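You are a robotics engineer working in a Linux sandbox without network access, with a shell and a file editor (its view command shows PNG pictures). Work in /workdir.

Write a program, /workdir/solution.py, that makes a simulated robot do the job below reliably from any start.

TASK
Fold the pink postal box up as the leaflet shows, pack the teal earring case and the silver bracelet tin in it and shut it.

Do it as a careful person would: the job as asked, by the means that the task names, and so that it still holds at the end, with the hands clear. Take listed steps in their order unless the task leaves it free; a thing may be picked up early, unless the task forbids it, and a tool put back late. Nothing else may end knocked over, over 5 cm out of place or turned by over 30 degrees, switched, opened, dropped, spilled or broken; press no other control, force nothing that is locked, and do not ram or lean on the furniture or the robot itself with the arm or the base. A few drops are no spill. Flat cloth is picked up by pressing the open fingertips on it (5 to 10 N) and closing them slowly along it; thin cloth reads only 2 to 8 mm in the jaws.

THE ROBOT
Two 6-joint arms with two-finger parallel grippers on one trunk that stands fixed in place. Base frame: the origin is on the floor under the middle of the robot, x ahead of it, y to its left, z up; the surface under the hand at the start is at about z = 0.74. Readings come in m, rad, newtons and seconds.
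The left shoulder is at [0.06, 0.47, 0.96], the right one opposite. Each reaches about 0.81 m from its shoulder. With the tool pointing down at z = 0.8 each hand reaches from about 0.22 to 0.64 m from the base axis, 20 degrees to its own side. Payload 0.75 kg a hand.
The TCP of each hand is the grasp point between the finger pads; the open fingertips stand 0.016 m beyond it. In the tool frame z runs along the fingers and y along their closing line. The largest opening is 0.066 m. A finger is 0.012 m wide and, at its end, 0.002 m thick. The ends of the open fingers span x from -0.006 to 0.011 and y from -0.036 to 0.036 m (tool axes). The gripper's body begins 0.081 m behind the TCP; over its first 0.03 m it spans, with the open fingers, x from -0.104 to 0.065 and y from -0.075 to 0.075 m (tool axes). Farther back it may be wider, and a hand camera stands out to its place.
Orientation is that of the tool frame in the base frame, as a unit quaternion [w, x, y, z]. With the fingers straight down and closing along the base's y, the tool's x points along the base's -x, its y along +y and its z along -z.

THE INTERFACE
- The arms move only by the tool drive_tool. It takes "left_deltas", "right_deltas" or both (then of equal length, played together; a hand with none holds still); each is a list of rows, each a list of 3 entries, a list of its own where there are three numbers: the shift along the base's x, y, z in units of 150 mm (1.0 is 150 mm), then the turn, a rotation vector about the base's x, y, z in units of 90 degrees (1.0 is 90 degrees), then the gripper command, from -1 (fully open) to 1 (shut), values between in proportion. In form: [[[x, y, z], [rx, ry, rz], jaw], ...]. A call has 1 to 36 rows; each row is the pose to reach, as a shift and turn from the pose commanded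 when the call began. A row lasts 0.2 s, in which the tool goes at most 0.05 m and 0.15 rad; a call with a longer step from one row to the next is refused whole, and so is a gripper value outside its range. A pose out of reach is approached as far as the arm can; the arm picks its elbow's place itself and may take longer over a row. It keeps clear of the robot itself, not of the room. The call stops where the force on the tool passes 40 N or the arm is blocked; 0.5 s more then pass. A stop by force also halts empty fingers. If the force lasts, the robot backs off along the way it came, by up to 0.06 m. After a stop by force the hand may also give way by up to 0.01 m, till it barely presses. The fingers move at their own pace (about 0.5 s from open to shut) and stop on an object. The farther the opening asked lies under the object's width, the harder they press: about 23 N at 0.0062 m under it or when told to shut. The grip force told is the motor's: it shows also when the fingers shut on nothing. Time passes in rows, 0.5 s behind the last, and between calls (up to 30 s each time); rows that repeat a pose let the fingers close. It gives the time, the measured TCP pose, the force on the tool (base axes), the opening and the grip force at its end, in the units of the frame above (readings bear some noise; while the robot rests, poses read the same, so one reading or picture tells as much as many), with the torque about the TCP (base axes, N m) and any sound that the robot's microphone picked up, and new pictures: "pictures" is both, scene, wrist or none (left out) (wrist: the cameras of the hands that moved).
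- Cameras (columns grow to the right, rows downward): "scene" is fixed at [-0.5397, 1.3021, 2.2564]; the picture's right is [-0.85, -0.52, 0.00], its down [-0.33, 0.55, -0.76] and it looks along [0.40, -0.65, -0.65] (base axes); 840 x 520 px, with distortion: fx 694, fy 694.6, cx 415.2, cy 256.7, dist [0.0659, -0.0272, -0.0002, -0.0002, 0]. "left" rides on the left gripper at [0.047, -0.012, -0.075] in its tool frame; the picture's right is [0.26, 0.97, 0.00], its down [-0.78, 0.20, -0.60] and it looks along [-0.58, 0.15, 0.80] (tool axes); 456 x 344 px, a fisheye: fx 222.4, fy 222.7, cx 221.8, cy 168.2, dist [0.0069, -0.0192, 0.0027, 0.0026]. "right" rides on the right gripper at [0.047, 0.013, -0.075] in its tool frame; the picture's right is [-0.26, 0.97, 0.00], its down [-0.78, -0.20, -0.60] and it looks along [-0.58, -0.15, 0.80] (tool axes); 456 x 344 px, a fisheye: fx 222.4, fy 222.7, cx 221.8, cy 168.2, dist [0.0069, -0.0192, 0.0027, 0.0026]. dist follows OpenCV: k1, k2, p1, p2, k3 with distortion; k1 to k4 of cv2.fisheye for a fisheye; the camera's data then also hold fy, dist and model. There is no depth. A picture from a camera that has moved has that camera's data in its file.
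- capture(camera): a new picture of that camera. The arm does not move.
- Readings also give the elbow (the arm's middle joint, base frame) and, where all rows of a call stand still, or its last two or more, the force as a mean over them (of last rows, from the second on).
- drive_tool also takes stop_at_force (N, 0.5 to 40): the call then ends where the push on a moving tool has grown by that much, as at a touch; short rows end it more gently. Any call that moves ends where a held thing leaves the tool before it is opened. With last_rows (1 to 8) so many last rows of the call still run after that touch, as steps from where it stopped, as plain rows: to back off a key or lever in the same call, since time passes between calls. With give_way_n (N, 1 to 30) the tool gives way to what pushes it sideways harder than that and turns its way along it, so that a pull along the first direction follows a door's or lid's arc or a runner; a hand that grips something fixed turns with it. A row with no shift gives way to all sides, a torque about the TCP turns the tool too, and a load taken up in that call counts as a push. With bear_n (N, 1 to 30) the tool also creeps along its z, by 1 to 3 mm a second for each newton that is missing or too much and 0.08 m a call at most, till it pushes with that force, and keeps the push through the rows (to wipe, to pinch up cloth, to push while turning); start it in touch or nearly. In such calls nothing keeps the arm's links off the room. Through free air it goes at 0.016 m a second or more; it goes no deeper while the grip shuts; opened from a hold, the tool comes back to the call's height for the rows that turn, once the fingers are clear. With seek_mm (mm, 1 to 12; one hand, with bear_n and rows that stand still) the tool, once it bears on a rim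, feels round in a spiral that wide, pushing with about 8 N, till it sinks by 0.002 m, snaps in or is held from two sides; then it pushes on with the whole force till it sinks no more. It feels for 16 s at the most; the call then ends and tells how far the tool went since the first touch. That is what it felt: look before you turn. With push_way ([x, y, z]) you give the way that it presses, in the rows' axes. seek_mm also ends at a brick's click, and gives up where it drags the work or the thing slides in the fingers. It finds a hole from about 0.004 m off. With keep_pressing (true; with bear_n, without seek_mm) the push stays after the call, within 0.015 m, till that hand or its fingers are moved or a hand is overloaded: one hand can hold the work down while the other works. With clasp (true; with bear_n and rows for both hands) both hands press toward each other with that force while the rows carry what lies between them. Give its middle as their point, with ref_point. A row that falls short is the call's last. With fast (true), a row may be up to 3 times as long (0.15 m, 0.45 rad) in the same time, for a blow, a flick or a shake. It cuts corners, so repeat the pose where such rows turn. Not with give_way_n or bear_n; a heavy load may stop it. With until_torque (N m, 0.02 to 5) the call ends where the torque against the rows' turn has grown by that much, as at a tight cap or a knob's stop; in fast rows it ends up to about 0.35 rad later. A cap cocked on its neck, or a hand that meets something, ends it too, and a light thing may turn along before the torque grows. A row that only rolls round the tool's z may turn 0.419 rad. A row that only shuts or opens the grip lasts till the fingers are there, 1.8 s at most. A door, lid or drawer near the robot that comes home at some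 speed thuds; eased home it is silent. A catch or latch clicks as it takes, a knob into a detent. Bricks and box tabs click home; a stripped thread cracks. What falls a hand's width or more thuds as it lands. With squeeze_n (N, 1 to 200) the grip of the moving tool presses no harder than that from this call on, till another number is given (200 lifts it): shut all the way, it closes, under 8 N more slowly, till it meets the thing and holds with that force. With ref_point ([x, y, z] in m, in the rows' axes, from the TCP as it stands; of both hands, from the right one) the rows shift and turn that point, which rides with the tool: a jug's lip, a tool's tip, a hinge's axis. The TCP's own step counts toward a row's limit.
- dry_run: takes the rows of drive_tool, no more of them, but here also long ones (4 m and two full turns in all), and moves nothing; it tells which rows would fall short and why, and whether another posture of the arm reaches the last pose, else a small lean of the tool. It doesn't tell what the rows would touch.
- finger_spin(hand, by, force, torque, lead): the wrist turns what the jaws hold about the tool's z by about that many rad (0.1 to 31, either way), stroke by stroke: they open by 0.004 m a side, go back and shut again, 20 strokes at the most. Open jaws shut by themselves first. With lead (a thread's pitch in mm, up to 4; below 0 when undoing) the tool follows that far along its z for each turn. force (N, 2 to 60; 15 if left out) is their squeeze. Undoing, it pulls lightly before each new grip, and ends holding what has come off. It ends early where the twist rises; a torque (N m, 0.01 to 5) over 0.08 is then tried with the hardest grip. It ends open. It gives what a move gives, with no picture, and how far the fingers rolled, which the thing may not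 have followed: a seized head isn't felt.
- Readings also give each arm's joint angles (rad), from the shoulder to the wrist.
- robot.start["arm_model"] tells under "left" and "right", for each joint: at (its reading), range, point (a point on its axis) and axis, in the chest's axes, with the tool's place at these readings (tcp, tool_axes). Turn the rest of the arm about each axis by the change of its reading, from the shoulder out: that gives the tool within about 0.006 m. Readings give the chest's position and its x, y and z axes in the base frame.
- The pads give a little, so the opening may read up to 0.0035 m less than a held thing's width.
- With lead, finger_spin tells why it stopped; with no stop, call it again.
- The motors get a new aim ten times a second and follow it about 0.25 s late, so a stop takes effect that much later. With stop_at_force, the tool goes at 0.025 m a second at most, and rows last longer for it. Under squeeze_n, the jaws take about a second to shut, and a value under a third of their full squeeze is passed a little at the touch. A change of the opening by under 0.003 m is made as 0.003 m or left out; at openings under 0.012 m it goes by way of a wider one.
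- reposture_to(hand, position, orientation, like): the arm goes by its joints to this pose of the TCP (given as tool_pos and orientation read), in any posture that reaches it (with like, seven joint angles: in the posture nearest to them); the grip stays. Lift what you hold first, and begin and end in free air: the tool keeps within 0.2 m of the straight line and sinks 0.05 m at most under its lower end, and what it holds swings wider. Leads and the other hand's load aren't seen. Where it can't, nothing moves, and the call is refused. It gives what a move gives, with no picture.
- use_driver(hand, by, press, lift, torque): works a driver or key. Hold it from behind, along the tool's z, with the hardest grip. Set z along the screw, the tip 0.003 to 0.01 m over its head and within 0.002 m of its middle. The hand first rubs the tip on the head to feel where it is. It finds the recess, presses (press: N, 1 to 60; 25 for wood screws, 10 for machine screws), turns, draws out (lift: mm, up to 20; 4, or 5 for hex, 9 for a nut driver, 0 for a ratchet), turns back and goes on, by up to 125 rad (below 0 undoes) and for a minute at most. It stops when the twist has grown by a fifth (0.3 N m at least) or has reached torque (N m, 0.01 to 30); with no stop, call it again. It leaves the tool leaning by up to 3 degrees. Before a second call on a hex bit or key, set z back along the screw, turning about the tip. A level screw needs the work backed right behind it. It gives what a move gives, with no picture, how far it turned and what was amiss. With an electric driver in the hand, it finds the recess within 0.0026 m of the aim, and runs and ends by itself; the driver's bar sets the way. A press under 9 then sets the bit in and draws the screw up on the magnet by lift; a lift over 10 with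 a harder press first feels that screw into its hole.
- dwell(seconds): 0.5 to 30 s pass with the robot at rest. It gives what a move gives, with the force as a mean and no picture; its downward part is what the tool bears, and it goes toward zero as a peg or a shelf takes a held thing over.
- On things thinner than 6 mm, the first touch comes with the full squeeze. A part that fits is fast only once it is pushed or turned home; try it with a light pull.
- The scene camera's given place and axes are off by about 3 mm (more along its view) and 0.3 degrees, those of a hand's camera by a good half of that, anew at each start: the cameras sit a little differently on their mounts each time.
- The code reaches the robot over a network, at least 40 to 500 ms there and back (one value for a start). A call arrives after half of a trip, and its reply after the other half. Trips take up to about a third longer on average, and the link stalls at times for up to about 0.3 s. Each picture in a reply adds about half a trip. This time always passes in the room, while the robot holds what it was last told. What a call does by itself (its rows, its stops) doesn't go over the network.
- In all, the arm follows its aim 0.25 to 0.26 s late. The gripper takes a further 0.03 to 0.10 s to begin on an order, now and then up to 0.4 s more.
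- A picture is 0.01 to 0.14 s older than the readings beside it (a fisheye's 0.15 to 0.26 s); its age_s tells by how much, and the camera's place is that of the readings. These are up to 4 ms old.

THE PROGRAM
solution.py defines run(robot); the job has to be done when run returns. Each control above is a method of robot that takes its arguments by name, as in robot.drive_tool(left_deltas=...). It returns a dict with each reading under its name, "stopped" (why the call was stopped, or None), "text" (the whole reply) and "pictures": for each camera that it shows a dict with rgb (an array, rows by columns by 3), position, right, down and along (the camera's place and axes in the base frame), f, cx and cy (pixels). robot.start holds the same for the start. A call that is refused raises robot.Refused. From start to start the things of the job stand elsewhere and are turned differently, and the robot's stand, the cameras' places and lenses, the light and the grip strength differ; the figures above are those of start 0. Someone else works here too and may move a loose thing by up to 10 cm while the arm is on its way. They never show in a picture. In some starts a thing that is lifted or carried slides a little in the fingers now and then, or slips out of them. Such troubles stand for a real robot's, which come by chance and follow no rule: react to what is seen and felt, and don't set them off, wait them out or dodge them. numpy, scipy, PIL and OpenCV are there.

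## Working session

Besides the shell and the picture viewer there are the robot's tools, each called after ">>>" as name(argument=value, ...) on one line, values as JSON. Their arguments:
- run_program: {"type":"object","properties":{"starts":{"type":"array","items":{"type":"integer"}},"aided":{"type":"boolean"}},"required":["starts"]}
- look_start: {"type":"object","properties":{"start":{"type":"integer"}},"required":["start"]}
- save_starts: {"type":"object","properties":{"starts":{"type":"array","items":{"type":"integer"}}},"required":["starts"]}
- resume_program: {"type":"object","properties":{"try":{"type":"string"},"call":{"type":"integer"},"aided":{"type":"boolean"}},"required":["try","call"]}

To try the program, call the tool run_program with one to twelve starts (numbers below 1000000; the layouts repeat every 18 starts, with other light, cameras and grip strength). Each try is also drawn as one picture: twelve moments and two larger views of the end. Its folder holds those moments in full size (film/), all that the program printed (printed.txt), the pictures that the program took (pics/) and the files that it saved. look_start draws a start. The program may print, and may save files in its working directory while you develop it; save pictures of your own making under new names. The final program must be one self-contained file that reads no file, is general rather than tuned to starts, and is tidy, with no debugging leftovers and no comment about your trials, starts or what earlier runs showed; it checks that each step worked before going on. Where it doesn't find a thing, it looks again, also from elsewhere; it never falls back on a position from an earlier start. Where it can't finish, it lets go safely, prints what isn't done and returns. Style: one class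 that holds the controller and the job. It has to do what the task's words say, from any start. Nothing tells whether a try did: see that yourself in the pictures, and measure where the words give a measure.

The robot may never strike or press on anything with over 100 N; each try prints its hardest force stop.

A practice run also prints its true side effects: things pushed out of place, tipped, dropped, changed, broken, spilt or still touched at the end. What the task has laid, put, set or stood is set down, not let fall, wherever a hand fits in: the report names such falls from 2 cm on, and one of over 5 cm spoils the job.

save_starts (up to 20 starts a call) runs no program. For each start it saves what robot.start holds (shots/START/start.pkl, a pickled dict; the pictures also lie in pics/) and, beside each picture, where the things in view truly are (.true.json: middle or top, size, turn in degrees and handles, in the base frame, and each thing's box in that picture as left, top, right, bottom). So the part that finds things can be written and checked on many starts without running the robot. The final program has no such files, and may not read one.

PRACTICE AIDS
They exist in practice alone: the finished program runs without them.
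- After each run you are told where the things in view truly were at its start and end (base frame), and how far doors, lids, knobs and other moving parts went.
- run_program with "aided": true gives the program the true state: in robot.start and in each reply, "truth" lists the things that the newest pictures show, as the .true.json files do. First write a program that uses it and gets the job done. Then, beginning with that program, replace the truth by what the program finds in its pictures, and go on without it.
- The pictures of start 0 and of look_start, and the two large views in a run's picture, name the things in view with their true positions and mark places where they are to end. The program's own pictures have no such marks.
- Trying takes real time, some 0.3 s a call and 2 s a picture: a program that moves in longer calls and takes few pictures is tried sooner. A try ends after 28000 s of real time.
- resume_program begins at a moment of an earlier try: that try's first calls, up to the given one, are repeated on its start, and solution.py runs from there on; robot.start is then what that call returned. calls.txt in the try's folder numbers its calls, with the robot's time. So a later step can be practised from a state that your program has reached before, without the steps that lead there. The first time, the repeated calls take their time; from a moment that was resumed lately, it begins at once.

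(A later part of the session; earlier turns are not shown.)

```bash
cd /workdir && cat src/a_head.py && cat src/c_plan.py
```

```text
"""Fold the pink postal box, pack the earring case and the bracelet tin, and shut it.

Box frame: origin under the middle of the floor, x along the long side, y toward the lid, z up.
"""
import re
from collections import namedtuple
from contextlib import suppress
from functools import partial
from itertools import product
from operator import attrgetter

import cv2
import numpy as np
from scipy.optimize import least_squares
from scipy.spatial import ConvexHull
from scipy.spatial.transform import Rotation

MM = 1e-3
EX, EY, EZ = np.eye(3)
TABLE = .74
CARD = 2.9 * MM
LEAFLET, LEAFLET_LEAN = (.42, .297), np.radians(27)
DESK, PAD = (.8, 1.2), (.1, .18, .008)
PLATFORM = np.array([-1, -.62, .785]), np.array([.18, .62, .835])       # the robot's, that the arms stand on
ARM_FOOT = np.array([-.1, -.1, -.13]), np.array([.1, .1, .04])          # from the shoulder
COLUMN = .085                                                           # radius of the one under the platform
ITEM_WIDTH, ITEM_HEIGHT = .056, .018
BERTH = .03                                                             # from the box's middle to a packed item's

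HANDS = ('left', 'right')
OTHER = {'left': 'right', 'right': 'left'}
SIDE = {'left': -1, 'right': 1}
JOINTS = [0, 1, 3, 4, 5, 6]
UPPER, BEND, FORE, HAND = .3059, .1959, .3001, .1997
TIP, OPEN = .016, .066
TIP_MIDDLE = np.array([4.5 * MM, 0, TIP])
STIFF = np.array([100, 265, 227, 35, 45, 20.])       # N m / rad
BAND = np.array([4.5, 13, 9.3, 3, 3, 4.5]) * 1e-3    # rad that friction lets a joint trail
PARK = np.array([.2, -.37, 1.88, 0, 1.63, .2])
CALIB_DOUBT = np.r_[[.02] * 3, [.04] * 3, .02, .02, [.002] * 3, [.005] * 3, [.0012] * 3, [.003] * 3]
DOWN = np.diag([-1., 1, -1])

# The hand as balls: x, y, z, radius (mm, tool frame) and the finger that each rides on.
BALLS = np.array(
    [(x, s * y, z, r, s) for s in (1, -1) for x, y, z, r in (
        (4.5, 2, 10, 4), (0, 4, -3, 5), (9, 4, -3, 5), (-6, 9, -20, 8), (13, 9, -20, 8),
        (-12, 13, -38, 10), (17, 13, -38, 10), (-16, 15, -57, 12), (19, 15, -57, 12))]
    + [(x, y, -94, 21, 0) for x in (-17, 9) for y in (-56, -28, 0, 28, 56)]
    + [(53, 0, -85, 21, 0), (-85, 0, -120, 33, 0), (-48, 0, -128, 20, 0),
       (-3, 0, -132, 38, 0), (0, 0, -168, 38, 0), (0, 0, -200, 44, 0)], float) * [MM, MM, MM, MM, 1]

RAIL = np.array([(x, y, -81) for x in (-38, 30) for y in (-75, 75)]) * MM      # corners of the fingers' rail

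# Corners of a finger (tool frame, y from its pad).
FINGER = np.array([(x, y, z) for z, xs, thick in ((16, (-1, 10), 2), (-57, (-22, 24), 25), (-75, (-22, 24), 40))
                   for x in xs for y in (0, thick)]) * MM

# Panels of the blank (mm): parent, a point of the crease, the way out from it, and the outline.
PANELS = {
    'floor': (None, (0, -61.5), (0, 1), [(-86.5, -61.5), (86.5, -61.5), (86.5, 61.5), (-86.5, 61.5)]),
    'front': ('floor', (0, -61.5), (0, -1), [(86.5, -61.5), (-86.5, -61.5), (-86.5, -119.4), (86.5, -119.4)]),
    'top': ('front', (0, -119.4), (0, -1), [(83.5, -119.4), (-83.5, -119.4), (-83.5, -126.3), (83.5, -126.3)]),
    'inner': ('top', (0, -126.3), (0, -1), [(83.5, -126.3), (-83.5, -126.3), (-82, -182.5), (82, -182.5)]),
    'back': ('floor', (0, 61.5), (0, 1), [(-86.5, 61.5), (86.5, 61.5), (86.5, 119.5), (-86.5, 119.5)]),
    'lid': ('back', (0, 119.5), (0, 1), [(-82.3, 119.5), (82.3, 119.5), (82.3, 232.8), (-82.3, 232.8)]),
    'flap': ('lid', (0, 232.8), (0, 1), [(-78, 232.8), (78, 232.8), (66, 283), (-66, 283)]),
    **{name + mark: (parent + mark * (parent == 'side'), (s * x, y), (s * u, v), [(s * a, b) for a, b in outline][::s])
       for s, mark in ((1, '+'), (-1, '-')) for name, parent, (x, y), (u, v), outline in (
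           ('side', 'floor', (86.5, 0), (1, 0), [(86.5, -58.2), (144.5, -58.2), (144.5, 58.2), (86.5, 58.2)]),
           ('front ear', 'side', (116, -58.2), (0, -1),
            [(143, -58.2), (89, -58.2), (89, -117), (134, -117), (143, -103)]),
           ('back ear', 'side', (116, 58.2), (0, 1), [(89, 58.2), (143, 58.2), (143, 103), (134, 117), (89, 117)]),
           ('wing', 'lid', (82.3, 176.5), (1, 0),
            [(82.3, 125), (86, 126), (100, 134), (115, 151), (126, 174), (131, 195), (131, 210), (82.3, 229)]))}}
FLOOR_BACK = [(x, y, (y - 25) ** 2 / 400) for x in (-20, 0, 20) for y in (15, 25, 35)]
RIDGE = np.array([0, -.0555, .062])       # inner rim of the front wall's top
ROLLED = dict.fromkeys(('front', 'top', 'inner', 'side+', 'side-', 'front ear+', 'front ear-'), 89.6)


Fit = namedtuple('Fit', 'box angles cameras score share count info misfits')
Task = namedtuple('Task', 'paths costs widths picks hands coupling presses sweep', defaults=[HANDS, None, False, ()])
Load = namedtuple('Load', 'hand name source grip')
Plan = namedtuple('Plan', 'cost hand path others')
SCORE = attrgetter('score')


class Stuck(Exception):
    """The job cannot go on."""


def unit(v):
    return np.asarray(v, float) / np.linalg.norm(v, axis=-1, keepdims=True)


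def rot(v):
    v = np.asarray(v, float)
    return cv2.Rodrigues(v)[0] if v.ndim == 1 else Rotation.from_rotvec(v).as_matrix()


def turn(axis, degrees):
    return rot(np.multiply.outer(np.radians(degrees), axis))


def pose(p=(0, 0, 0), R=np.eye(3)):
    T = np.zeros(np.broadcast_shapes(np.shape(p)[:-1], np.shape(R)[:-2]) + (4, 4))
    T[..., :3, :3], T[..., :3, 3], T[..., 3, 3] = R, p, 1
    return T


def inv(T):
    return pose(-T[:3, :3].T @ T[:3, 3], T[:3, :3].T)


def apply(T, P):
    origin = T[..., :3, 3] if np.ndim(P) == 1 else T[..., None, :3, 3]
    return np.asarray(P) @ np.swapaxes(T[..., :3, :3], -1, -2) + origin


def nudge(x):
    return pose(x[:3], rot(x[3:]))


def gap(A, B):
    return np.r_[A[:3, 3] - B[:3, 3], Rotation.from_matrix(A[:3, :3] @ B[:3, :3].T).as_rotvec()]


def shifted(T, d):
    return pose(T[:3, 3] + d[:3], rot(d[3:]) @ T[:3, :3])


def raised(T, height):
    return pose(T[..., :3, 3] + EZ * height, T[..., :3, :3])


def heading(T):
    return np.arctan2(T[1, 0], T[0, 0])


def slid(T, steps=np.zeros(3)):
    """The pose laid flat on the table and moved by steps of x, y and yaw."""
    return pose(steps * [1, 1, 0] + [*T[:2, 3], TABLE], rot((steps[..., 2:] + heading(T)) * EZ))


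def by_tip(P, R, y=0.):
    """Tool pose that has the lower corner of the fingertip at tool y on the point P."""
    x = (4.5 - 5.5 * np.tanh(8 * R[..., 2, 0])) * MM
    return pose(P - R[..., 0] * x[..., None] - R[..., 1] * np.asarray(y)[..., None] - R[..., 2] * TIP, R)


def crease(name):
    """Frame of a panel in the flat blank: x out from its crease, y along it."""
    _, point, out, _ = PANELS[name]
    u = np.r_[out, 0.]
    return pose(np.r_[np.array(point) * MM, CARD / 2], np.column_stack([u, np.cross(EZ, u), EZ]))


NAMES = list(PANELS)
CREASES = {name: crease(name) for name in PANELS}
OUTLINES = {name: apply(inv(CREASES[name]), np.c_[np.array(p[3]) * MM, np.zeros(len(p[3]))])[:, :2]
            for name, p in PANELS.items()}
LINKS = {name: inv(CREASES[p[0]]) @ CREASES[name] for name, p in PANELS.items() if p[0]}


def panel_frames(angles):
    """Frames of all panels in the box frame, for fold angles in degrees."""
    frames = {'floor': CREASES['floor']}
    for name, link in LINKS.items():
        frames[name] = frames[PANELS[name][0]] @ link @ pose(R=rot(-EY * np.radians(angles.get(name, 0))))
    return frames


def box_distance(P, low, high):
    """Signed distance from points to a block that is square to the axes."""
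    d = np.maximum(low - P, P - high)
    return np.sqrt((np.maximum(d, 0) ** 2).sum(-1)) + np.minimum(d.max(-1), 0)


def hand_balls(T, width):
    return apply(T, BALLS[:, :3] + np.multiply.outer(np.asarray(width) / 2, BALLS[:, 4:] * EY))


def card_clearance(P, r, angles):
    """Least distance of balls (box frame) from the table and the panels that stand up."""
    d = P[..., 2] - CARD
    for name, frame in panel_frames(angles).items():
        if frame[2, 2] < .999 or frame[2, 3] > CARD:
            low, high = np.r_[OUTLINES[name].min(0), -CARD / 2], np.r_[OUTLINES[name].max(0), CARD / 2]
            d = np.minimum(d, box_distance(apply(inv(frame), P), low, high))
    return (d - r).min(-1)


def apart(A, ra, B, rb):
    """Least distances between each of the sets of balls A and each of B."""
    flat, ra, out = np.float32(B).reshape(-1, 3), np.float32(ra)[:, None], []
    for a in np.float32(A):
        d2 = (a * a).sum(1)[:, None] + (flat * flat).sum(1) - 2 * a @ flat.T
        out.append(((np.sqrt(np.maximum(d2, 0)) - ra).min(0).reshape(len(B), -1) - rb).min(1))
    return np.array(out)


class Stroke:
    """The family of hand poses that work across one crease; 'pick' narrows it down to one.
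    A leaning finger's flank is to stay within 'lane' mm of the middle."""

    def __init__(self, frame, stations, ramps, leans=range(-45, 46, 15), lane=np.inf):
        self.frame, self.pick, self.offset, self.ramp, self.width = frame, slice(None), np.zeros(2), 0., OPEN / MM
        self.grid = np.array(list(product(stations, ramps, leans, (1, -1))), float)
        station, ramp, lean, _ = self.grid.T
        self.costs = ((ramp - ramps[0]) / 12) ** 2 + (lean / 45) ** 2 + ((station - np.mean(stations)) / 80) ** 2 \
            + (np.maximum(0, np.abs(station + 1.85 * lean) - lane) / 6) ** 2

    @property
    def y(self):
        return self.grid[self.pick, 3] * self.width * MM / 2

    def at(self, out, up, ramp=None, width=None, push=(0, 0), finger=1, depth=0.):
        """Way with the tip of the outer (1) or inner (-1) finger at a place, in mm from the crease."""
        (place, own, lean, flip), width = self.grid[self.pick].T, self.width if width is None else width
        R = turn(EY, own + (self.ramp if ramp is None else ramp)) @ turn(EZ, -90 * flip) @ DOWN @ turn(EY, -lean * flip)
        P = np.stack(np.broadcast_arrays(out + self.offset[0], place, up + self.offset[1]), -1) + depth * R[..., 2]
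        T = self.frame @ by_tip(P * MM, R, finger * flip * width * MM / 2)
        return T, width * MM, self.frame[:3, :3] @ (push[0], 0, push[1])

    def arc(self, angle, radius, inward=0., along=0., lower=0.):
        """Way on a circle round the crease, with a push toward the crease and along the circle."""
        c, s = np.cos(np.radians(angle)), np.sin(np.radians(angle))
        return self.at(radius * c, radius * s - lower, push=(-inward * c - along * s, -inward * s + along * c))



    # ---------------------------------------------------------------- planning

    def balls(self, h, T, width):
        """Middles and radii of the balls that stand for hand and forearm at an array of poses."""
        hand, q = hand_balls(T, width), self.ik(h, T)
        yaw, a = SIDE[h] * q[..., 0], q[..., 1] + BEND
        elbow = self.shoulder[h] + UPPER * np.stack([np.cos(yaw) * np.sin(a), np.sin(yaw) * np.sin(a), np.cos(a)], -1)
        wrist = hand[..., -1:, :]
        forearm = wrist + np.array([[.18], [.36], [.55]]) * (elbow[..., None, :] - wrist)
        return np.concatenate([hand, forearm], -2), np.r_[BALLS[:, 3], .04, .04, .04]

    def room_clearance(self, P, r):
        """Least distance of the balls from the robot's stand, the arms' feet and the things that stand about."""
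        d = np.minimum(box_distance(P, *PLATFORM), box_distance(np.abs(P) - self.shoulder['left'], *ARM_FOOT)) - .012
        d = np.minimum(d, np.hypot(P[..., 0], P[..., 1]) - COLUMN)
        for T, low, high in self.blocks.values():
            d = np.minimum(d, box_distance(apply(inv(T), P), low, high))
        return (d - r).min(-1)

    def off_desk(self, P):
        """How far points lie outside the desk, as far as that is known."""
        return np.maximum(0, (P[..., :2] @ self.desk[:, :2].T + self.desk[:, 2]).max(-1))

    def posture_cost(self, q):
        """Zero for easy postures; grows toward full stretch, a straight wrist and the joints' ends."""
        room = (np.minimum(q - self.limits[:, 0], self.limits[:, 1] - q) * [1, 2.5, 1, 1, 1, 1]).min(-1)
        return (np.maximum(0, .95 - q[..., 2]) / .3) ** 4 + (np.maximum(0, .7 - q[..., 4]) / .2) ** 4 \
            + (np.maximum(0, .35 - room) / .15) ** 4

    def task(self, paths, costs, widths, states, touching):
        """Of N paths of K poses (box frame), those that keep clear of the card in its K states.
        Balls nearer to the tip than 'touching' may meet it."""
        far, picks = BALLS[:, 2] < TIP - touching, np.arange(len(paths))
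        P, card = hand_balls(paths, widths)[..., far, :], np.ones(len(paths))
        costs = costs + (np.maximum(0, .02 - apply(paths, RAIL)[..., 2].min((1, 2))) / .005) ** 2
        for k, state in enumerate(states):
            card = np.minimum(card, card_clearance(P[picks, k % len(widths)], BALLS[far, 3], {**self.angles, **state}))
            total = costs[picks] + (np.maximum(0, .006 - card) / .005) ** 2
            picks, card, total = (a[total < total.min() + 6] for a in (picks, card, total))
        return Task(paths[picks], total, widths, picks)

    def holds(self, spots, states=({},), height=CARD):
        """Ways to press the shut fingers down on the card at spots (x, y in mm, cost)."""
        grid = np.array(list(product(range(len(spots)), (10, 22, 34, 44, 54), range(0, 360, 20), range(0, 360, 45))))
        spot = np.array(spots, float)[grid[:, 0]]
        R = turn(EZ, grid[:, 2]) @ turn(-EY, grid[:, 1]) @ DOWN @ turn(EZ, grid[:, 3])
        T = by_tip(np.c_[spot[:, :2] * MM, np.full(len(spot), height)], R)
        task = self.task(T[:, None], spot[:, 2] + (grid[:, 1] / 55) ** 2, np.zeros(1), states, .012)
        return task._replace(presses=True)

    def stretch(self, h, box, task):
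        """What each path asks of the arm. Pressing beside the desk costs extra, so does card that would
        swing into something, and so do poses that went wrong."""
        T = box @ task.paths
        q = self.ik(h, T)
        cost = task.costs + self.posture_cost(q).max(1) + 100 * (np.abs(np.diff(q, axis=1)) > 2).any((1, 2))
        if task.presses:
            cost += (self.off_desk(apply(T[:, -1], EZ * TIP)) / .008) ** 2
        if len(task.sweep):
            cost += (max(0, .004 - self.room_clearance(apply(box, task.sweep), 0)) / .005) ** 2
        for U in self.mishaps[h]:
            cost += 2.5 * np.exp(-(((task.paths - U) * [1.6, 1.6, 1.6, 5]) ** 2).sum((2, 3)).min(1))
        return cost

    def ranked(self, h, box, task):
        """The task's paths that suit hand h, best first, and their costs."""
        cost = self.stretch(h, box, task)
        i = np.argsort(cost)[:900]
        room = self.room_clearance(*self.balls(h, box @ task.paths[i], task.widths)).min(1)
        cost = cost[i] + (np.maximum(0, .02 - room) / .01) ** 2
        return i[np.argsort(cost)], np.sort(cost)

    def crowding(self, h, T, widths, g, U, width):
        """Cost of hand h's N paths against hand g's M poses."""
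        (A, ra), (B, rb) = self.balls(h, T, widths), self.balls(g, U, width)
        return (np.maximum(0, .035 - apart(A.reshape(len(A), -1, 3), np.tile(ra, A.shape[1]), B, rb)) / .01) ** 2

    def choose(self, box, task, *partners):
        """The best hand and path for a task, with the other hand's paths for its parts in it."""
        plans = []
        for h in task.hands:
            (top, cost), g, others = (a[:40] for a in self.ranked(h, box, task)), OTHER[h], []
            for partner in partners if cost[0] < 20 else ():
                fair, other = (np.r_[a[:40], a[40:700:6]] for a in self.ranked(g, box, partner))
                T, U = box @ task.paths[top], box @ partner.paths[fair, -1]
                total = other + self.crowding(h, T, task.widths, g, U, partner.widths[-1])
                if partner.coupling is not None:
                    total += partner.coupling[top][:, fair]
                cost, others = cost + total.min(1), others + [fair[total.argmin(1)]]
            i = cost.argmin()
            plans.append(Plan(cost[i], h, top[i], [picks[i] for picks in others]))
        return min(plans)

    def overhang(self, boxes):
        return self.off_desk(apply(boxes, oblong(0, .02, .12, .14))).max(1)

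    def places(self):
        """Where the box has room, as steps (x, y, yaw), and what it costs to slide it there."""
        turns = np.radians(np.arange(-96, 97, 12)) if self.handles() else [0.]
        steps = np.array(list(product(np.arange(-.18, .19, .02), np.arange(-.3, .31, .03), turns)))
        boxes = slid(self.box, steps)
        cost = 1.5 + np.hypot(*steps[:, :2].T) / .2 + np.abs(steps[:, 2]) / 1.2 + (self.overhang(boxes) / .012) ** 2
        for T in self.barred:
            cost += 6 * np.exp(-(((boxes - T) * [2, 2, 2, 20]) ** 2).sum((1, 2)))
        fair = cost < 6
        fair[fair] = self.room_clearance(apply(boxes[fair], outline_points(self.angles)), 0) > .015
        return steps[fair], cost[fair]

    def way(self, step):
        """Poses through which the box gets to a step, on a bow if the straight way is blocked."""
        t, rim = np.linspace(0, 1, 9)[:, None], outline_points(self.angles)
        least = min(.015, self.room_clearance(apply(self.box, rim), 0) - .002)
        for bow in [0] + [size * direction for size in (.025, .05) for direction in CIRCLE[::3]]:
            boxes = slid(self.box, t * step + 4 * t * (1 - t) * bow)
            if self.room_clearance(apply(boxes, rim), 0).min() > least and self.overhang(boxes[1:]).max() < .03:
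                return boxes
        return None

    def better_place(self, limit, task, partners):
        """The way to a place where the task costs less than the limit, the way counted."""
        few = [t._replace(paths=t.paths[i], costs=t.costs[i]) for t in (task, *partners)
               for i in [np.arange(len(t.costs))[::len(t.costs) // (250 // len(t.widths)) + 1]]]

        def roughly(costs, step):
            box = slid(self.box, step)
            return min(sum(costs(g, box, t).min() for g, t in zip((h, OTHER[h], OTHER[h]), few)) for h in task.hands)

        steps, toll = self.places()
        guess = toll + [roughly(self.stretch, step) for step in steps]
        ways = {i: self.way(steps[i]) for i in np.argsort(guess)[:300] if guess[i] < limit + .5}
        likely = [i for i, way in ways.items() if way is not None]
        guess = toll[likely] + [roughly(lambda *args: self.ranked(*args)[1], steps[i]) for i in likely]
        excess, best = np.zeros(len(likely)), None
        for _ in range(min(24, len(likely))):
            k = np.argmin(guess + excess)
            if guess[k] + excess[k] > limit + .5:
                break
            i = likely[k]
            cost = toll[i] + self.choose(ways[i][-1], task, *partners).cost
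            if cost < limit and self.choose(self.box, self.carrying(ways[i])).cost < 6:
                limit, best = cost, ways[i]
            alike = np.exp(-(((steps[likely] - steps[i]) / [.05, .07, .3]) ** 2).sum(1))
            excess = np.maximum(excess, min(cost - guess[k], 6) * alike)
            excess[k] = np.inf
        return best

    def arrange(self, task, *partners):
        """Plan a task; first slide the box, while it is open, to where the hands get at it well."""
        plan, fair = self.choose(self.box, task, *partners), max(3, 1 + 2 * len(partners))
        for _ in range(4 if self.bent('back', 'lid') < 140 else 0):
            way = self.better_place(min(plan.cost, 14), task, partners) if plan.cost > fair else None
            if way is None:
                break
            self.slide(way)
            plan = self.choose(self.box, task, *partners)
        self.note('plan', plan)
        if plan.cost > 12:
            raise Stuck('no way for the hands to get at the box')
        return plan

    def route(self, h, goal, width=None):
        """Steps to a posture, round the box and the other arm, and the room that they lack beside that arm."""
        here, widest, g = self.aim[h], max(self.width[h], width or 0), OTHER[h]
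        B, rb = self.balls(g, self.true_pose(g, self.aim[g])[None], self.width[g])

        def drawn(q, up, back):
            A = self.true_pose(h, q)
            return self.nearest(h, pose(EZ * up + back * unit((self.shoulder[h] - A[:3, 3]) * [1, 1, 0])) @ A, q)

        best, detours = (np.inf,), [[drawn(here, *d), drawn(goal, *d)] for d in ((.05, .03), (.1, .12), (.16, .05))]
        for extra, via in enumerate([[], *detours, [drawn(here, .1, .03), PARK, drawn(goal, .1, .03)]]):
            steps = self.swing(h, via + [goal], width)
            qs = np.array([here] + [step[0] for step in steps[:-1]])
            qs = np.linspace(qs[:-1], qs[1:], 3, False, axis=1).reshape(-1, 6)
            P, r = self.balls(h, np.array([self.true_pose(h, q) for q in qs]), widest)
            card = card_clearance(apply(inv(self.box), P), r, self.angles) - .03 * bool(self.load)
            d = np.array([self.room_clearance(P, r), card, apart(P, r, B, rb)[:, 0] - .01])
            lack = np.minimum(np.minimum(d[:, 0], d[:, -1]), .025) - d.min(1)
            cost = .2 * extra + (max(0, lack.max()) / .008) ** 2 + 10 * (qs[:, 4].min() < .35)
            if cost < best[0]:
                best = cost, steps, lack
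            if best[0] < .2 * extra + .2:
                break
        self.note('route', best[0], best[2])
        return best[1], best[2][2]

    def travel(self, h, T, width=None, **options):
        """Go through free air; the other hand makes way unless it is at work."""
        self.let_go(h)
        g, goal, descent = OTHER[h], self.solve(h, T), np.array([[T, raised(T, -.07)]])
        steps, lack = self.route(h, goal, width)
        crowding = self.crowding(h, descent, self.width[h], g, self.tool(g)[None], self.width[g])[0, 0]
        if not self.push[g].any() and (lack > .012 or crowding > .3):
            self.park(g)
            steps, lack = self.route(h, goal, width)
        if lack > .035:
            raise Stuck('the other arm is in the way')
        return self.play({h: steps}, **options)

    def park(self, h):
        self.let_go(h)
        if np.abs(self.aim[h] - PARK).max() > .1:
            self.play({h: self.route(h, PARK)[0]})

    def let_go(self, h):
        if self.held[h]:
            self.held[h] = False
            T = self.true_pose(h, self.aim[h])
            self.follow(h, [(raised(T, up), 0., np.zeros(3)) for up in (.002, .012, .08)], rest=0)

    def hold(self, h, U, force):
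        """Press the box on the table with the shut fingers, at a pose in the box frame."""
        self.travel(h, raised(self.box @ U, .08), 0., pictures='wrist')
        self.look(h)
        T = self.box @ U
        self.move(h, raised(T, .008))
        self.settle(h, 2 * MM)
        self.follow(h, [(T, 0., np.zeros(3))] * 2 + [(T, 0., -force * EZ)], .03, 3)
        self.held[h] = True
```

```bash
cd /workdir && cat src/b_arm.py && cat src/f_job.py src/z_run.py
```

```text
class BoxPacker:
    def __init__(self, robot):
        self.robot, self.now = robot, robot.start
        chest, model = np.array(self.now['chest position']), robot.start['arm_model']
        self.shoulder = {h: chest + model[h]['point'][1] for h in HANDS}
        self.limits = np.array(model['right']['range'])[JOINTS]
        self.bounds = np.maximum(self.limits[:, 0] + .02, [-9, -9, BEND + .3, -9, .15, -9]), self.limits[:, 1] - .02
        self.mount = {h: inv(self.reading(h)) @ camera_pose(self.now['pictures'][h]) for h in HANDS}
        self.cmd = {h: self.reading(h) for h in HANDS}       # pose last sent to the robot
        self.aim = {h: self.joints(h) for h in HANDS}        # joint angles that it was meant to give
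        self.width = {h: OPEN for h in HANDS}
        self.push = {h: np.zeros(3) for h in HANDS}
        self.bias = {h: np.zeros(6) for h in HANDS}
        self.lag = {h: np.zeros(6) for h in HANDS}
        self.calib = {h: np.zeros(20) for h in HANDS}        # joint offsets, sag, arm's foot, camera's seat
        self.held = {h: False for h in HANDS}                # whether a hand holds the box down
        self.load, self.clicks = None, 0
        self.sightings, self.lens, self.blocks, self.desk, self.pad = [], {}, {}, None, None
        self.items, self.packed = {}, {}                     # poses in the base frame; in the box frame once packed
        self.box, self.angles = pose(), {name: 0. for name in LINKS}
        self.loose = {}                                      # creases worked since they were seen: least and most angle
        self.former = dict(self.angles)                      # the angles before the step in hand
        self.locked = {}                                     # creases that the tabs hold, and their angles
        self.peaks = {}                                      # how far creases were bent over
        self.barred = []                                     # places that the box did not get to
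        self.mishaps = {h: [] for h in HANDS}                # poses (box frame) in which the step in hand went wrong

    # ---------------------------------------------------------------- kinematics

    def call(self, name, **args):
        try:
            reply = getattr(self.robot, name)(**args)
        except self.robot.Refused as refusal:
            raise Stuck(f'refused: {refusal}') from None
        if 'left_tool_pos' in reply:
            self.now = reply
        self.clicks += sum(line.count('click') for line in reply['text'].splitlines() if 'heard' in line)
        return reply

    def reading(self, h):
        q = self.now[h + '_orientation']
        return pose(self.now[h + '_tool_pos'], Rotation.from_quat([*q[1:], q[0]]).as_matrix())

    def joints(self, h):
        return np.array(self.now[h + '_joint angles'])[JOINTS]

    def fk(self, h, q):
        s = SIDE[h]
        Rz = rot(EZ * s * q[0])
        a, b = q[1] + BEND, q[1] + q[2]
        wrist = Rz @ [UPPER * np.sin(a) + FORE * np.sin(b), 0, UPPER * np.cos(a) + FORE * np.cos(b)]
        R = Rz @ rot(EY * b) @ rot(EZ * s * q[3]) @ rot(EY * q[4]) @ rot(EZ * s * q[5])
        return pose(self.shoulder[h] + wrist + HAND * R[:, 2], R)

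    def ik(self, h, T):
        """Joint angles for an array of poses; the elbow stops at straight where they are too far."""
        w = T[..., :3, 3] - HAND * T[..., :3, 2] - self.shoulder[h]
        c = np.clip(((w * w).sum(-1) - UPPER ** 2 - FORE ** 2) / (2 * UPPER * FORE), -1, 1)
        elbow = np.arccos(c)
        a = np.arctan2(np.hypot(w[..., 0], w[..., 1]), w[..., 2]) - np.arctan2(FORE * np.sin(elbow), UPPER + FORE * c)
        yaw = np.arctan2(w[..., 1], w[..., 0])
        cy, sy, cb, sb = np.cos(yaw), np.sin(yaw), np.cos(a + elbow), np.sin(a + elbow)
        forearm = np.stack([cy * cb, sy * cb, -sb, -sy, cy, 0 * cy, cy * sb, sy * sb, cb], -1)
        W = forearm.reshape(yaw.shape + (3, 3)) @ T[..., :3, :3]
        s = SIDE[h]
        return np.stack([s * yaw, a - BEND, elbow + BEND, s * np.arctan2(W[..., 1, 2], W[..., 0, 2]),
                         np.arccos(np.clip(W[..., 2, 2], -1, 1)), s * np.arctan2(W[..., 2, 1], -W[..., 2, 0])], -1)

    def jacobian(self, h, q):
        """Motion of the fingertips per joint, a row each."""
        tip = apply(self.fk(h, q), EZ * TIP)
        return np.array([apply(self.fk(h, q + 1e-4 * e), EZ * TIP) - tip for e in np.eye(6)]) / 1e-4

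    def true_pose(self, h, q, c=None):
        c = self.calib[h] if c is None else c
        reach = UPPER * np.sin(q[1] + BEND) + FORE * np.sin(q[1] + q[2])
        sag = np.array([0, c[6] * (reach - .5), c[7] * (np.sin(q[1] + q[2]) - .8), 0, 0, 0])
        S = pose(self.shoulder[h])
        return S @ nudge(c[8:14]) @ inv(S) @ self.fk(h, q + c[:6] + sag)

    def tool(self, h):
        """Where the tool truly is now."""
        q = self.joints(h)
        return shifted(self.true_pose(h, q), gap(self.reading(h), self.fk(h, q)))

    def solve(self, h, T):
        """Joint readings at which the tool truly is at T."""
        q = self.ik(h, T)
        for _ in range(2):
            q = self.ik(h, shifted(T, gap(self.fk(h, q), self.true_pose(h, q))))
        return q

    def nearest(self, h, T, start):
        """The posture for T that follows on another. Near a joint's end or a straight wrist, the orientation gives."""
        def errors(q):
            off = gap(self.true_pose(h, q) @ pose(EZ * TIP), T @ pose(EZ * TIP))
            return np.r_[off / np.repeat([.001, .03], 3), 3 * (q - start)]

        q, (low, high) = self.solve(h, T), self.bounds + np.array([[.06], [-.06]])
        if (np.abs(q - start) < 1.5).all() and (np.clip(q, low, high) == q).all():
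            return q
        return least_squares(errors, np.clip(start, low + .01, high - .01), bounds=(low, high), max_nfev=20).x

    @staticmethod
    def sag(q):
        """The command beyond q that bears the arm's weight."""
        b = q[1] + q[2]
        hand = np.sin(b) * np.cos(q[4]) + np.cos(b) * np.sin(q[4]) * np.cos(q[3])
        shoulder = .042 * UPPER * np.sin(q[1] + BEND) + .0135 * np.sin(b) + .004 * hand
        return -np.array([0, shoulder, .0095 * np.sin(b) + .002 * hand, 0, .004 * hand, 0])

    # ---------------------------------------------------------------- motion

    def rows_for(self, h, steps):
        """Commands that lead through steps of (joints, opening, push) in spite of sag and friction."""
        rows, last = [], self.cmd[h]
        for i, (q, width, push) in enumerate(steps):
            step = q - self.aim[h]
            share = np.clip(np.abs(step) / .002, 0, 1)
            self.lag[h] = self.lag[h] * (1 - share) + share * np.sign(step) * BAND
            resting = i == len(steps) - 1 and i > 1 and steps[i - 2][0] is q
            load = self.jacobian(h, q) @ push / STIFF if push.any() else 0
            T = self.fk(h, np.clip(q + self.lag[h] * (not resting) + self.sag(q) + self.bias[h] + load, *self.bounds))
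            d = gap(T, last)
            n = int(max(np.linalg.norm(d[:3]) / .049, np.linalg.norm(d[3:]) / .147)) + 1
            rows += [(shifted(last, d * j / n), width) for j in range(1, n + 1)]
            last, self.aim[h], self.push[h] = T, q, push
        return rows

    def send(self, tracks, **options):
        """One call that plays rows of (commanded pose, opening)."""
        for h, rows in tracks.items():
            deltas = [(gap(T, self.cmd[h]), width) for T, width in rows]
            options[h + '_deltas'] = [[(d[:3] / .15).tolist(), (d[3:] / (np.pi / 2)).tolist(),
                                       float(np.clip(1 - 2 * width / OPEN, -1, 1))] for d, width in deltas]
            self.cmd[h], self.width[h] = rows[-1]
        reply = self.call('drive_tool', **options)
        short = re.search(r'row (\d+):.*short by', reply['text'])
        if reply['stopped']:
            self.cmd = {h: self.reading(h) for h in HANDS}
        elif short:
            self.cmd.update({h: rows[int(short[1]) - 1][0] for h, rows in tracks.items()})
            raise Stuck('the arm fell short')
        return reply

    def play(self, tracks, **options):
        """Drive one or both arms through their steps."""
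        tracks = {h: self.rows_for(h, steps) for h, steps in tracks.items()}
        while True:
            n = min(36, max(map(len, tracks.values())))
            before, last = dict(self.cmd), all(len(rows) <= n for rows in tracks.values())
            part = {h: (rows + rows[-1:] * n)[:n] for h, rows in tracks.items()}
            reply = self.send(part, **(options if last else {}))
            stopped = reply['stopped'] or ''
            if 'left the tool' in stopped and not self.load:
                row = int(re.search(r'row (\d+)', stopped)[1])
                self.command({**{h: T for h, T in before.items() if h not in tracks},
                              **{h: rows[min(row, len(rows)) - 1][0] for h, rows in tracks.items()}})
                tracks = {h: rows[row:] or rows[-1:] for h, rows in tracks.items()}
            elif stopped:
                raise Stuck(stopped)
            elif last:
                return reply
            else:
                tracks = {h: rows[n:] or rows[-1:] for h, rows in tracks.items()}

    def line(self, h, ways, speed):
        """Steps along straight lines through ways of (true pose, opening, push)."""
        steps, q, last = [], self.aim[h], (self.true_pose(h, self.aim[h]), self.width[h], self.push[h])
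        for T, width, push in ways:
            d = gap(T, last[0])
            n = int(max(np.linalg.norm(d[:3]) / (speed * .2), np.linalg.norm(d[3:]) / min(.12, speed * 2),
                        abs(width - last[1]) / (speed * .4))) + 1
            for t in np.arange(1, n + 1) / n:
                q = self.nearest(h, shifted(last[0], d * t), q)
                steps.append((q, last[1] + t * (width - last[1]), last[2] + t * (push - last[2])))
            last = T, width, push
        return steps

    def follow(self, h, ways, speed=.08, rest=2, **options):
        steps = self.line(h, ways, speed)
        return self.play({h: steps + steps[-1:] * rest}, **options)

    def move(self, h, T, speed=.08, width=None, push=(0, 0, 0), **options):
        return self.follow(h, [(T, self.width[h] if width is None else width, np.array(push, float))], speed, **options)

    def swing(self, h, postures, width=None):
        """Steps through postures by the joints; the fingers take their new opening on the way."""
        qs = [self.aim[h]]
        for q in postures:
            q0 = qs[-1]
            n = int((np.abs(q - q0) / [.12, .12, .12, .14, .14, .2]).max()) + 2
            qs += [q0 + (q - q0) * (1 - np.cos(np.pi * i / n)) / 2 for i in range(1, n + 1)]
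        steps = [(q, self.width[h] if width is None or i < len(qs) / 3 else width, np.zeros(3))
                 for i, q in enumerate(qs[1:], 1)]
        return steps + steps[-1:] * 2

    def command(self, poses):
        """Go to both hands' commanded poses by the robot's own means, which makes them known; a stop voids both."""
        for _ in range(6):
            for h, T in poses.items():
                goal = dict(position=T[:3, 3].tolist(), like=np.insert(self.ik(h, T), 2, 0).tolist(),
                            orientation=np.roll(Rotation.from_matrix(T[:3, :3]).as_quat(), 1).tolist())
                if self.call('reposture_to', hand=h, **goal)['stopped']:
                    self.cmd = {h: self.reading(h) for h in HANDS}
                    break
                self.cmd[h] = T
            else:
                return
        raise Stuck('the arms keep stopping')

    def sync(self, postures):
        for h, q in postures.items():
            self.aim[h], self.lag[h], self.bias[h], self.push[h] = q, np.zeros(6), np.zeros(6), np.zeros(3)
        self.command({h: self.fk(h, q + self.sag(q)) for h, q in postures.items()})

    def settle(self, h, tol=1 * MM, tries=2):
        """In free air: correct what the arm is still off its aim."""
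        q = self.aim[h]
        for _ in range(tries):
            if np.linalg.norm(gap(self.fk(h, q), self.reading(h))[:3]) < tol:
                break
            at = self.ik(h, self.reading(h))
            self.bias[h] = np.clip(self.bias[h] + (q - at) * np.abs(self.lag[h] / BAND), -.02, .02)
            self.aim[h] = at
            self.play({h: [(q, self.width[h], np.zeros(3))] * 3})
        if np.linalg.norm(gap(self.fk(h, q), self.reading(h))[:3]) > 8 * MM:
            raise Stuck('the hand does not get to its place')


    # ---------------------------------------------------------------- the job

    def stand(self):
        """Take the poses that the hands have come to as their commands."""
        with suppress(Stuck):
            self.sync({h: self.ik(h, self.reading(h)) for h in HANDS})

    def back_off(self, h):
        """Draw a hand back along its fingers or, where that has no room, another way."""
        T, g, width = self.tool(h), OTHER[h], min(self.now[h + '_grip_width'] * 1.5 + .012, OPEN)
        shifts = [.08 * EZ, *(.05 * CIRCLE[::3] + .06 * EZ), *(.06 * CIRCLE[::3])]
        paths = pose([(.01 * EZ - .04 * T[:3, 2], .06 * (EZ - T[:3, 2]))] + [(d / 3, d) for d in shifts]) @ T
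        P, r = self.balls(h, paths, width)
        card = card_clearance(apply(inv(self.box), P), r, self.angles)
        crowding = self.crowding(h, paths.reshape(-1, 1, 4, 4), width, g, self.tool(g)[None], self.width[g])
        cost = (np.maximum(0, .015 - self.room_clearance(P, r)) / .01) ** 2 + (np.maximum(0, -card) / .02) ** 2 \
            + crowding.reshape(-1, 2) / 2 + np.minimum(self.posture_cost(self.ik(h, paths)) / 5, 3)
        cost = cost.sum(1) + np.repeat([0, .5, 1, 2], [1, 1, 8, 8])
        for i in np.argsort(cost)[:3]:
            self.note('off', h, i, cost.round(1))
            with suppress(Stuck):
                return self.follow(h, [(U, width, np.zeros(3)) for U in (T, T, *paths[i])])
            self.stand()

    def recover(self):
        """After a stop: draw both hands back from the card and from each other, and make their commands known again."""
        self.stand()
        with suppress(Stuck):
            for h in filter(self.held.get, HANDS):
                self.move(h, self.tool(h), push=-12 * EZ)
        for h in sorted(HANDS, key=lambda h: (self.held[h], -self.tool(h)[2, 3])):
            self.held[h] = False
            if self.load and self.load.hand == h:
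                self.put_back()
            else:
                self.back_off(h)
        self.sync(dict(self.aim))

    def attempt(self, what, action):
        """Whether an action ran to its end; if not, the hands are free again."""
        try:
            action()
            return True
        except Stuck as trouble:
            print(f'{what}: {trouble}')
        for h in HANDS:
            self.mishaps[h].append(inv(self.box) @ self.tool(h))
        for _ in range(3):
            try:
                self.recover()
                return False
            except Stuck as trouble:
                print(f'drawing back: {trouble}')
        raise Stuck('the hands do not come free')

    def achieve(self, what, done, action, tries=5):
        """Do a step, and do it again until it is seen to have worked."""
        self.mishaps = {h: [] for h in HANDS}
        for _ in range(tries):
            if done():
                return
            self.note('step', what)
            self.former = dict(self.angles)
            self.attempt(what, action)
            if not any(self.attempt('looking at the box', self.inspect) for _ in range(3)):
                raise Stuck('the box cannot be made out')
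        if not done():
            raise Stuck(f'{what} did not work')

    def steps(self):
        """The leaflet's steps: what is to be done, the test of it, and the action."""
        def reaches(least, *names):
            return lambda: self.bent(*names) >= least

        far = sorted(((1, '+'), (-1, '-')), key=lambda side: -side[0] * self.box[0, 0])
        for k, mark in far:
            spots = [(-k * x, y, 0) for x in (5, 30, 55) for y in (-40, -20, 0, 20, 40)]
            yield 'raising a side', reaches(84.5, 'side' + mark), \
                partial(self.fold_flap, 'side' + mark, (-40, -20, 0, 20, 40), spots, 89, 153)
        for _, mark in far[::-1]:
            for ear, least, goal, first in (('back ear', 82, 90, 163), ('front ear', 78, 85, 155)):
                yield 'turning an ear in', reaches(least, ear + mark), partial(self.fold_ear, ear + mark, goal, first)
        lifted, rolled = (reaches(least, 'front', 'top', 'inner') for least in (11, 255))
        yield 'lifting the inner wall', lifted, self.lift_inner
        yield 'locking the inner wall', lambda: bool(self.locked), \
            lambda: self.pinch_front() if rolled() else self.roll_front() if lifted() else self.lift_inner()
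        wings = []
        for k, mark in far:
            spots = [(-k * x, y, 0) for x in (-10, 20, 50) for y in (140, 160, 180, 200, 220)]
            wings.append(('raising a wing', reaches(91, 'wing' + mark),
                          partial(self.fold_flap, 'wing' + mark, [20 * k], spots, 97, 167)))
        yield from wings
        spots = [(x, y, 0) for x in (-30, 0, 30) for y in (135, 150, 165)]
        yield 'raising the flap', reaches(42, 'flap'), \
            partial(self.fold_flap, 'flap', (-30, -15, 0, 15, 30), spots, 52, 104, 68)
        yield from wings       # a wing that has been brushed outward would land on the side wall
        yield 'raising the back wall', reaches(15, 'back'), self.raise_back
        for name in ITEMS:
            yield 'packing the ' + name, partial(self.packed.__contains__, name), partial(self.pack, name)
        tucked, home = (reaches(least, 'back', 'lid') for least in (160, 176))
        yield 'shutting the lid', home, lambda: self.press_lid() if tucked() else self.shut()

    def work(self):
        undone = [('finding the blank',), ('folding, packing and shutting the box',)]
        try:
            if not any(self.attempt('finding the blank', self.survey) for _ in range(3)):
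                raise Stuck('the blank is not found')
            undone = list(self.steps())
            while undone:
                self.achieve(*undone[0])
                del undone[0]
            print('The box is folded, packed and shut.')
        except Stuck as trouble:
            print(f'Given up: {trouble}. Not done:', ', '.join(step[0] for step in undone))
        for clear in [self.recover] * bool(undone) + [partial(self.park, h) for h in HANDS]:
            try:
                clear()
            except Stuck as trouble:
                print(f'drawing back: {trouble}')


def run(robot):
    BoxPacker(robot).work()
```

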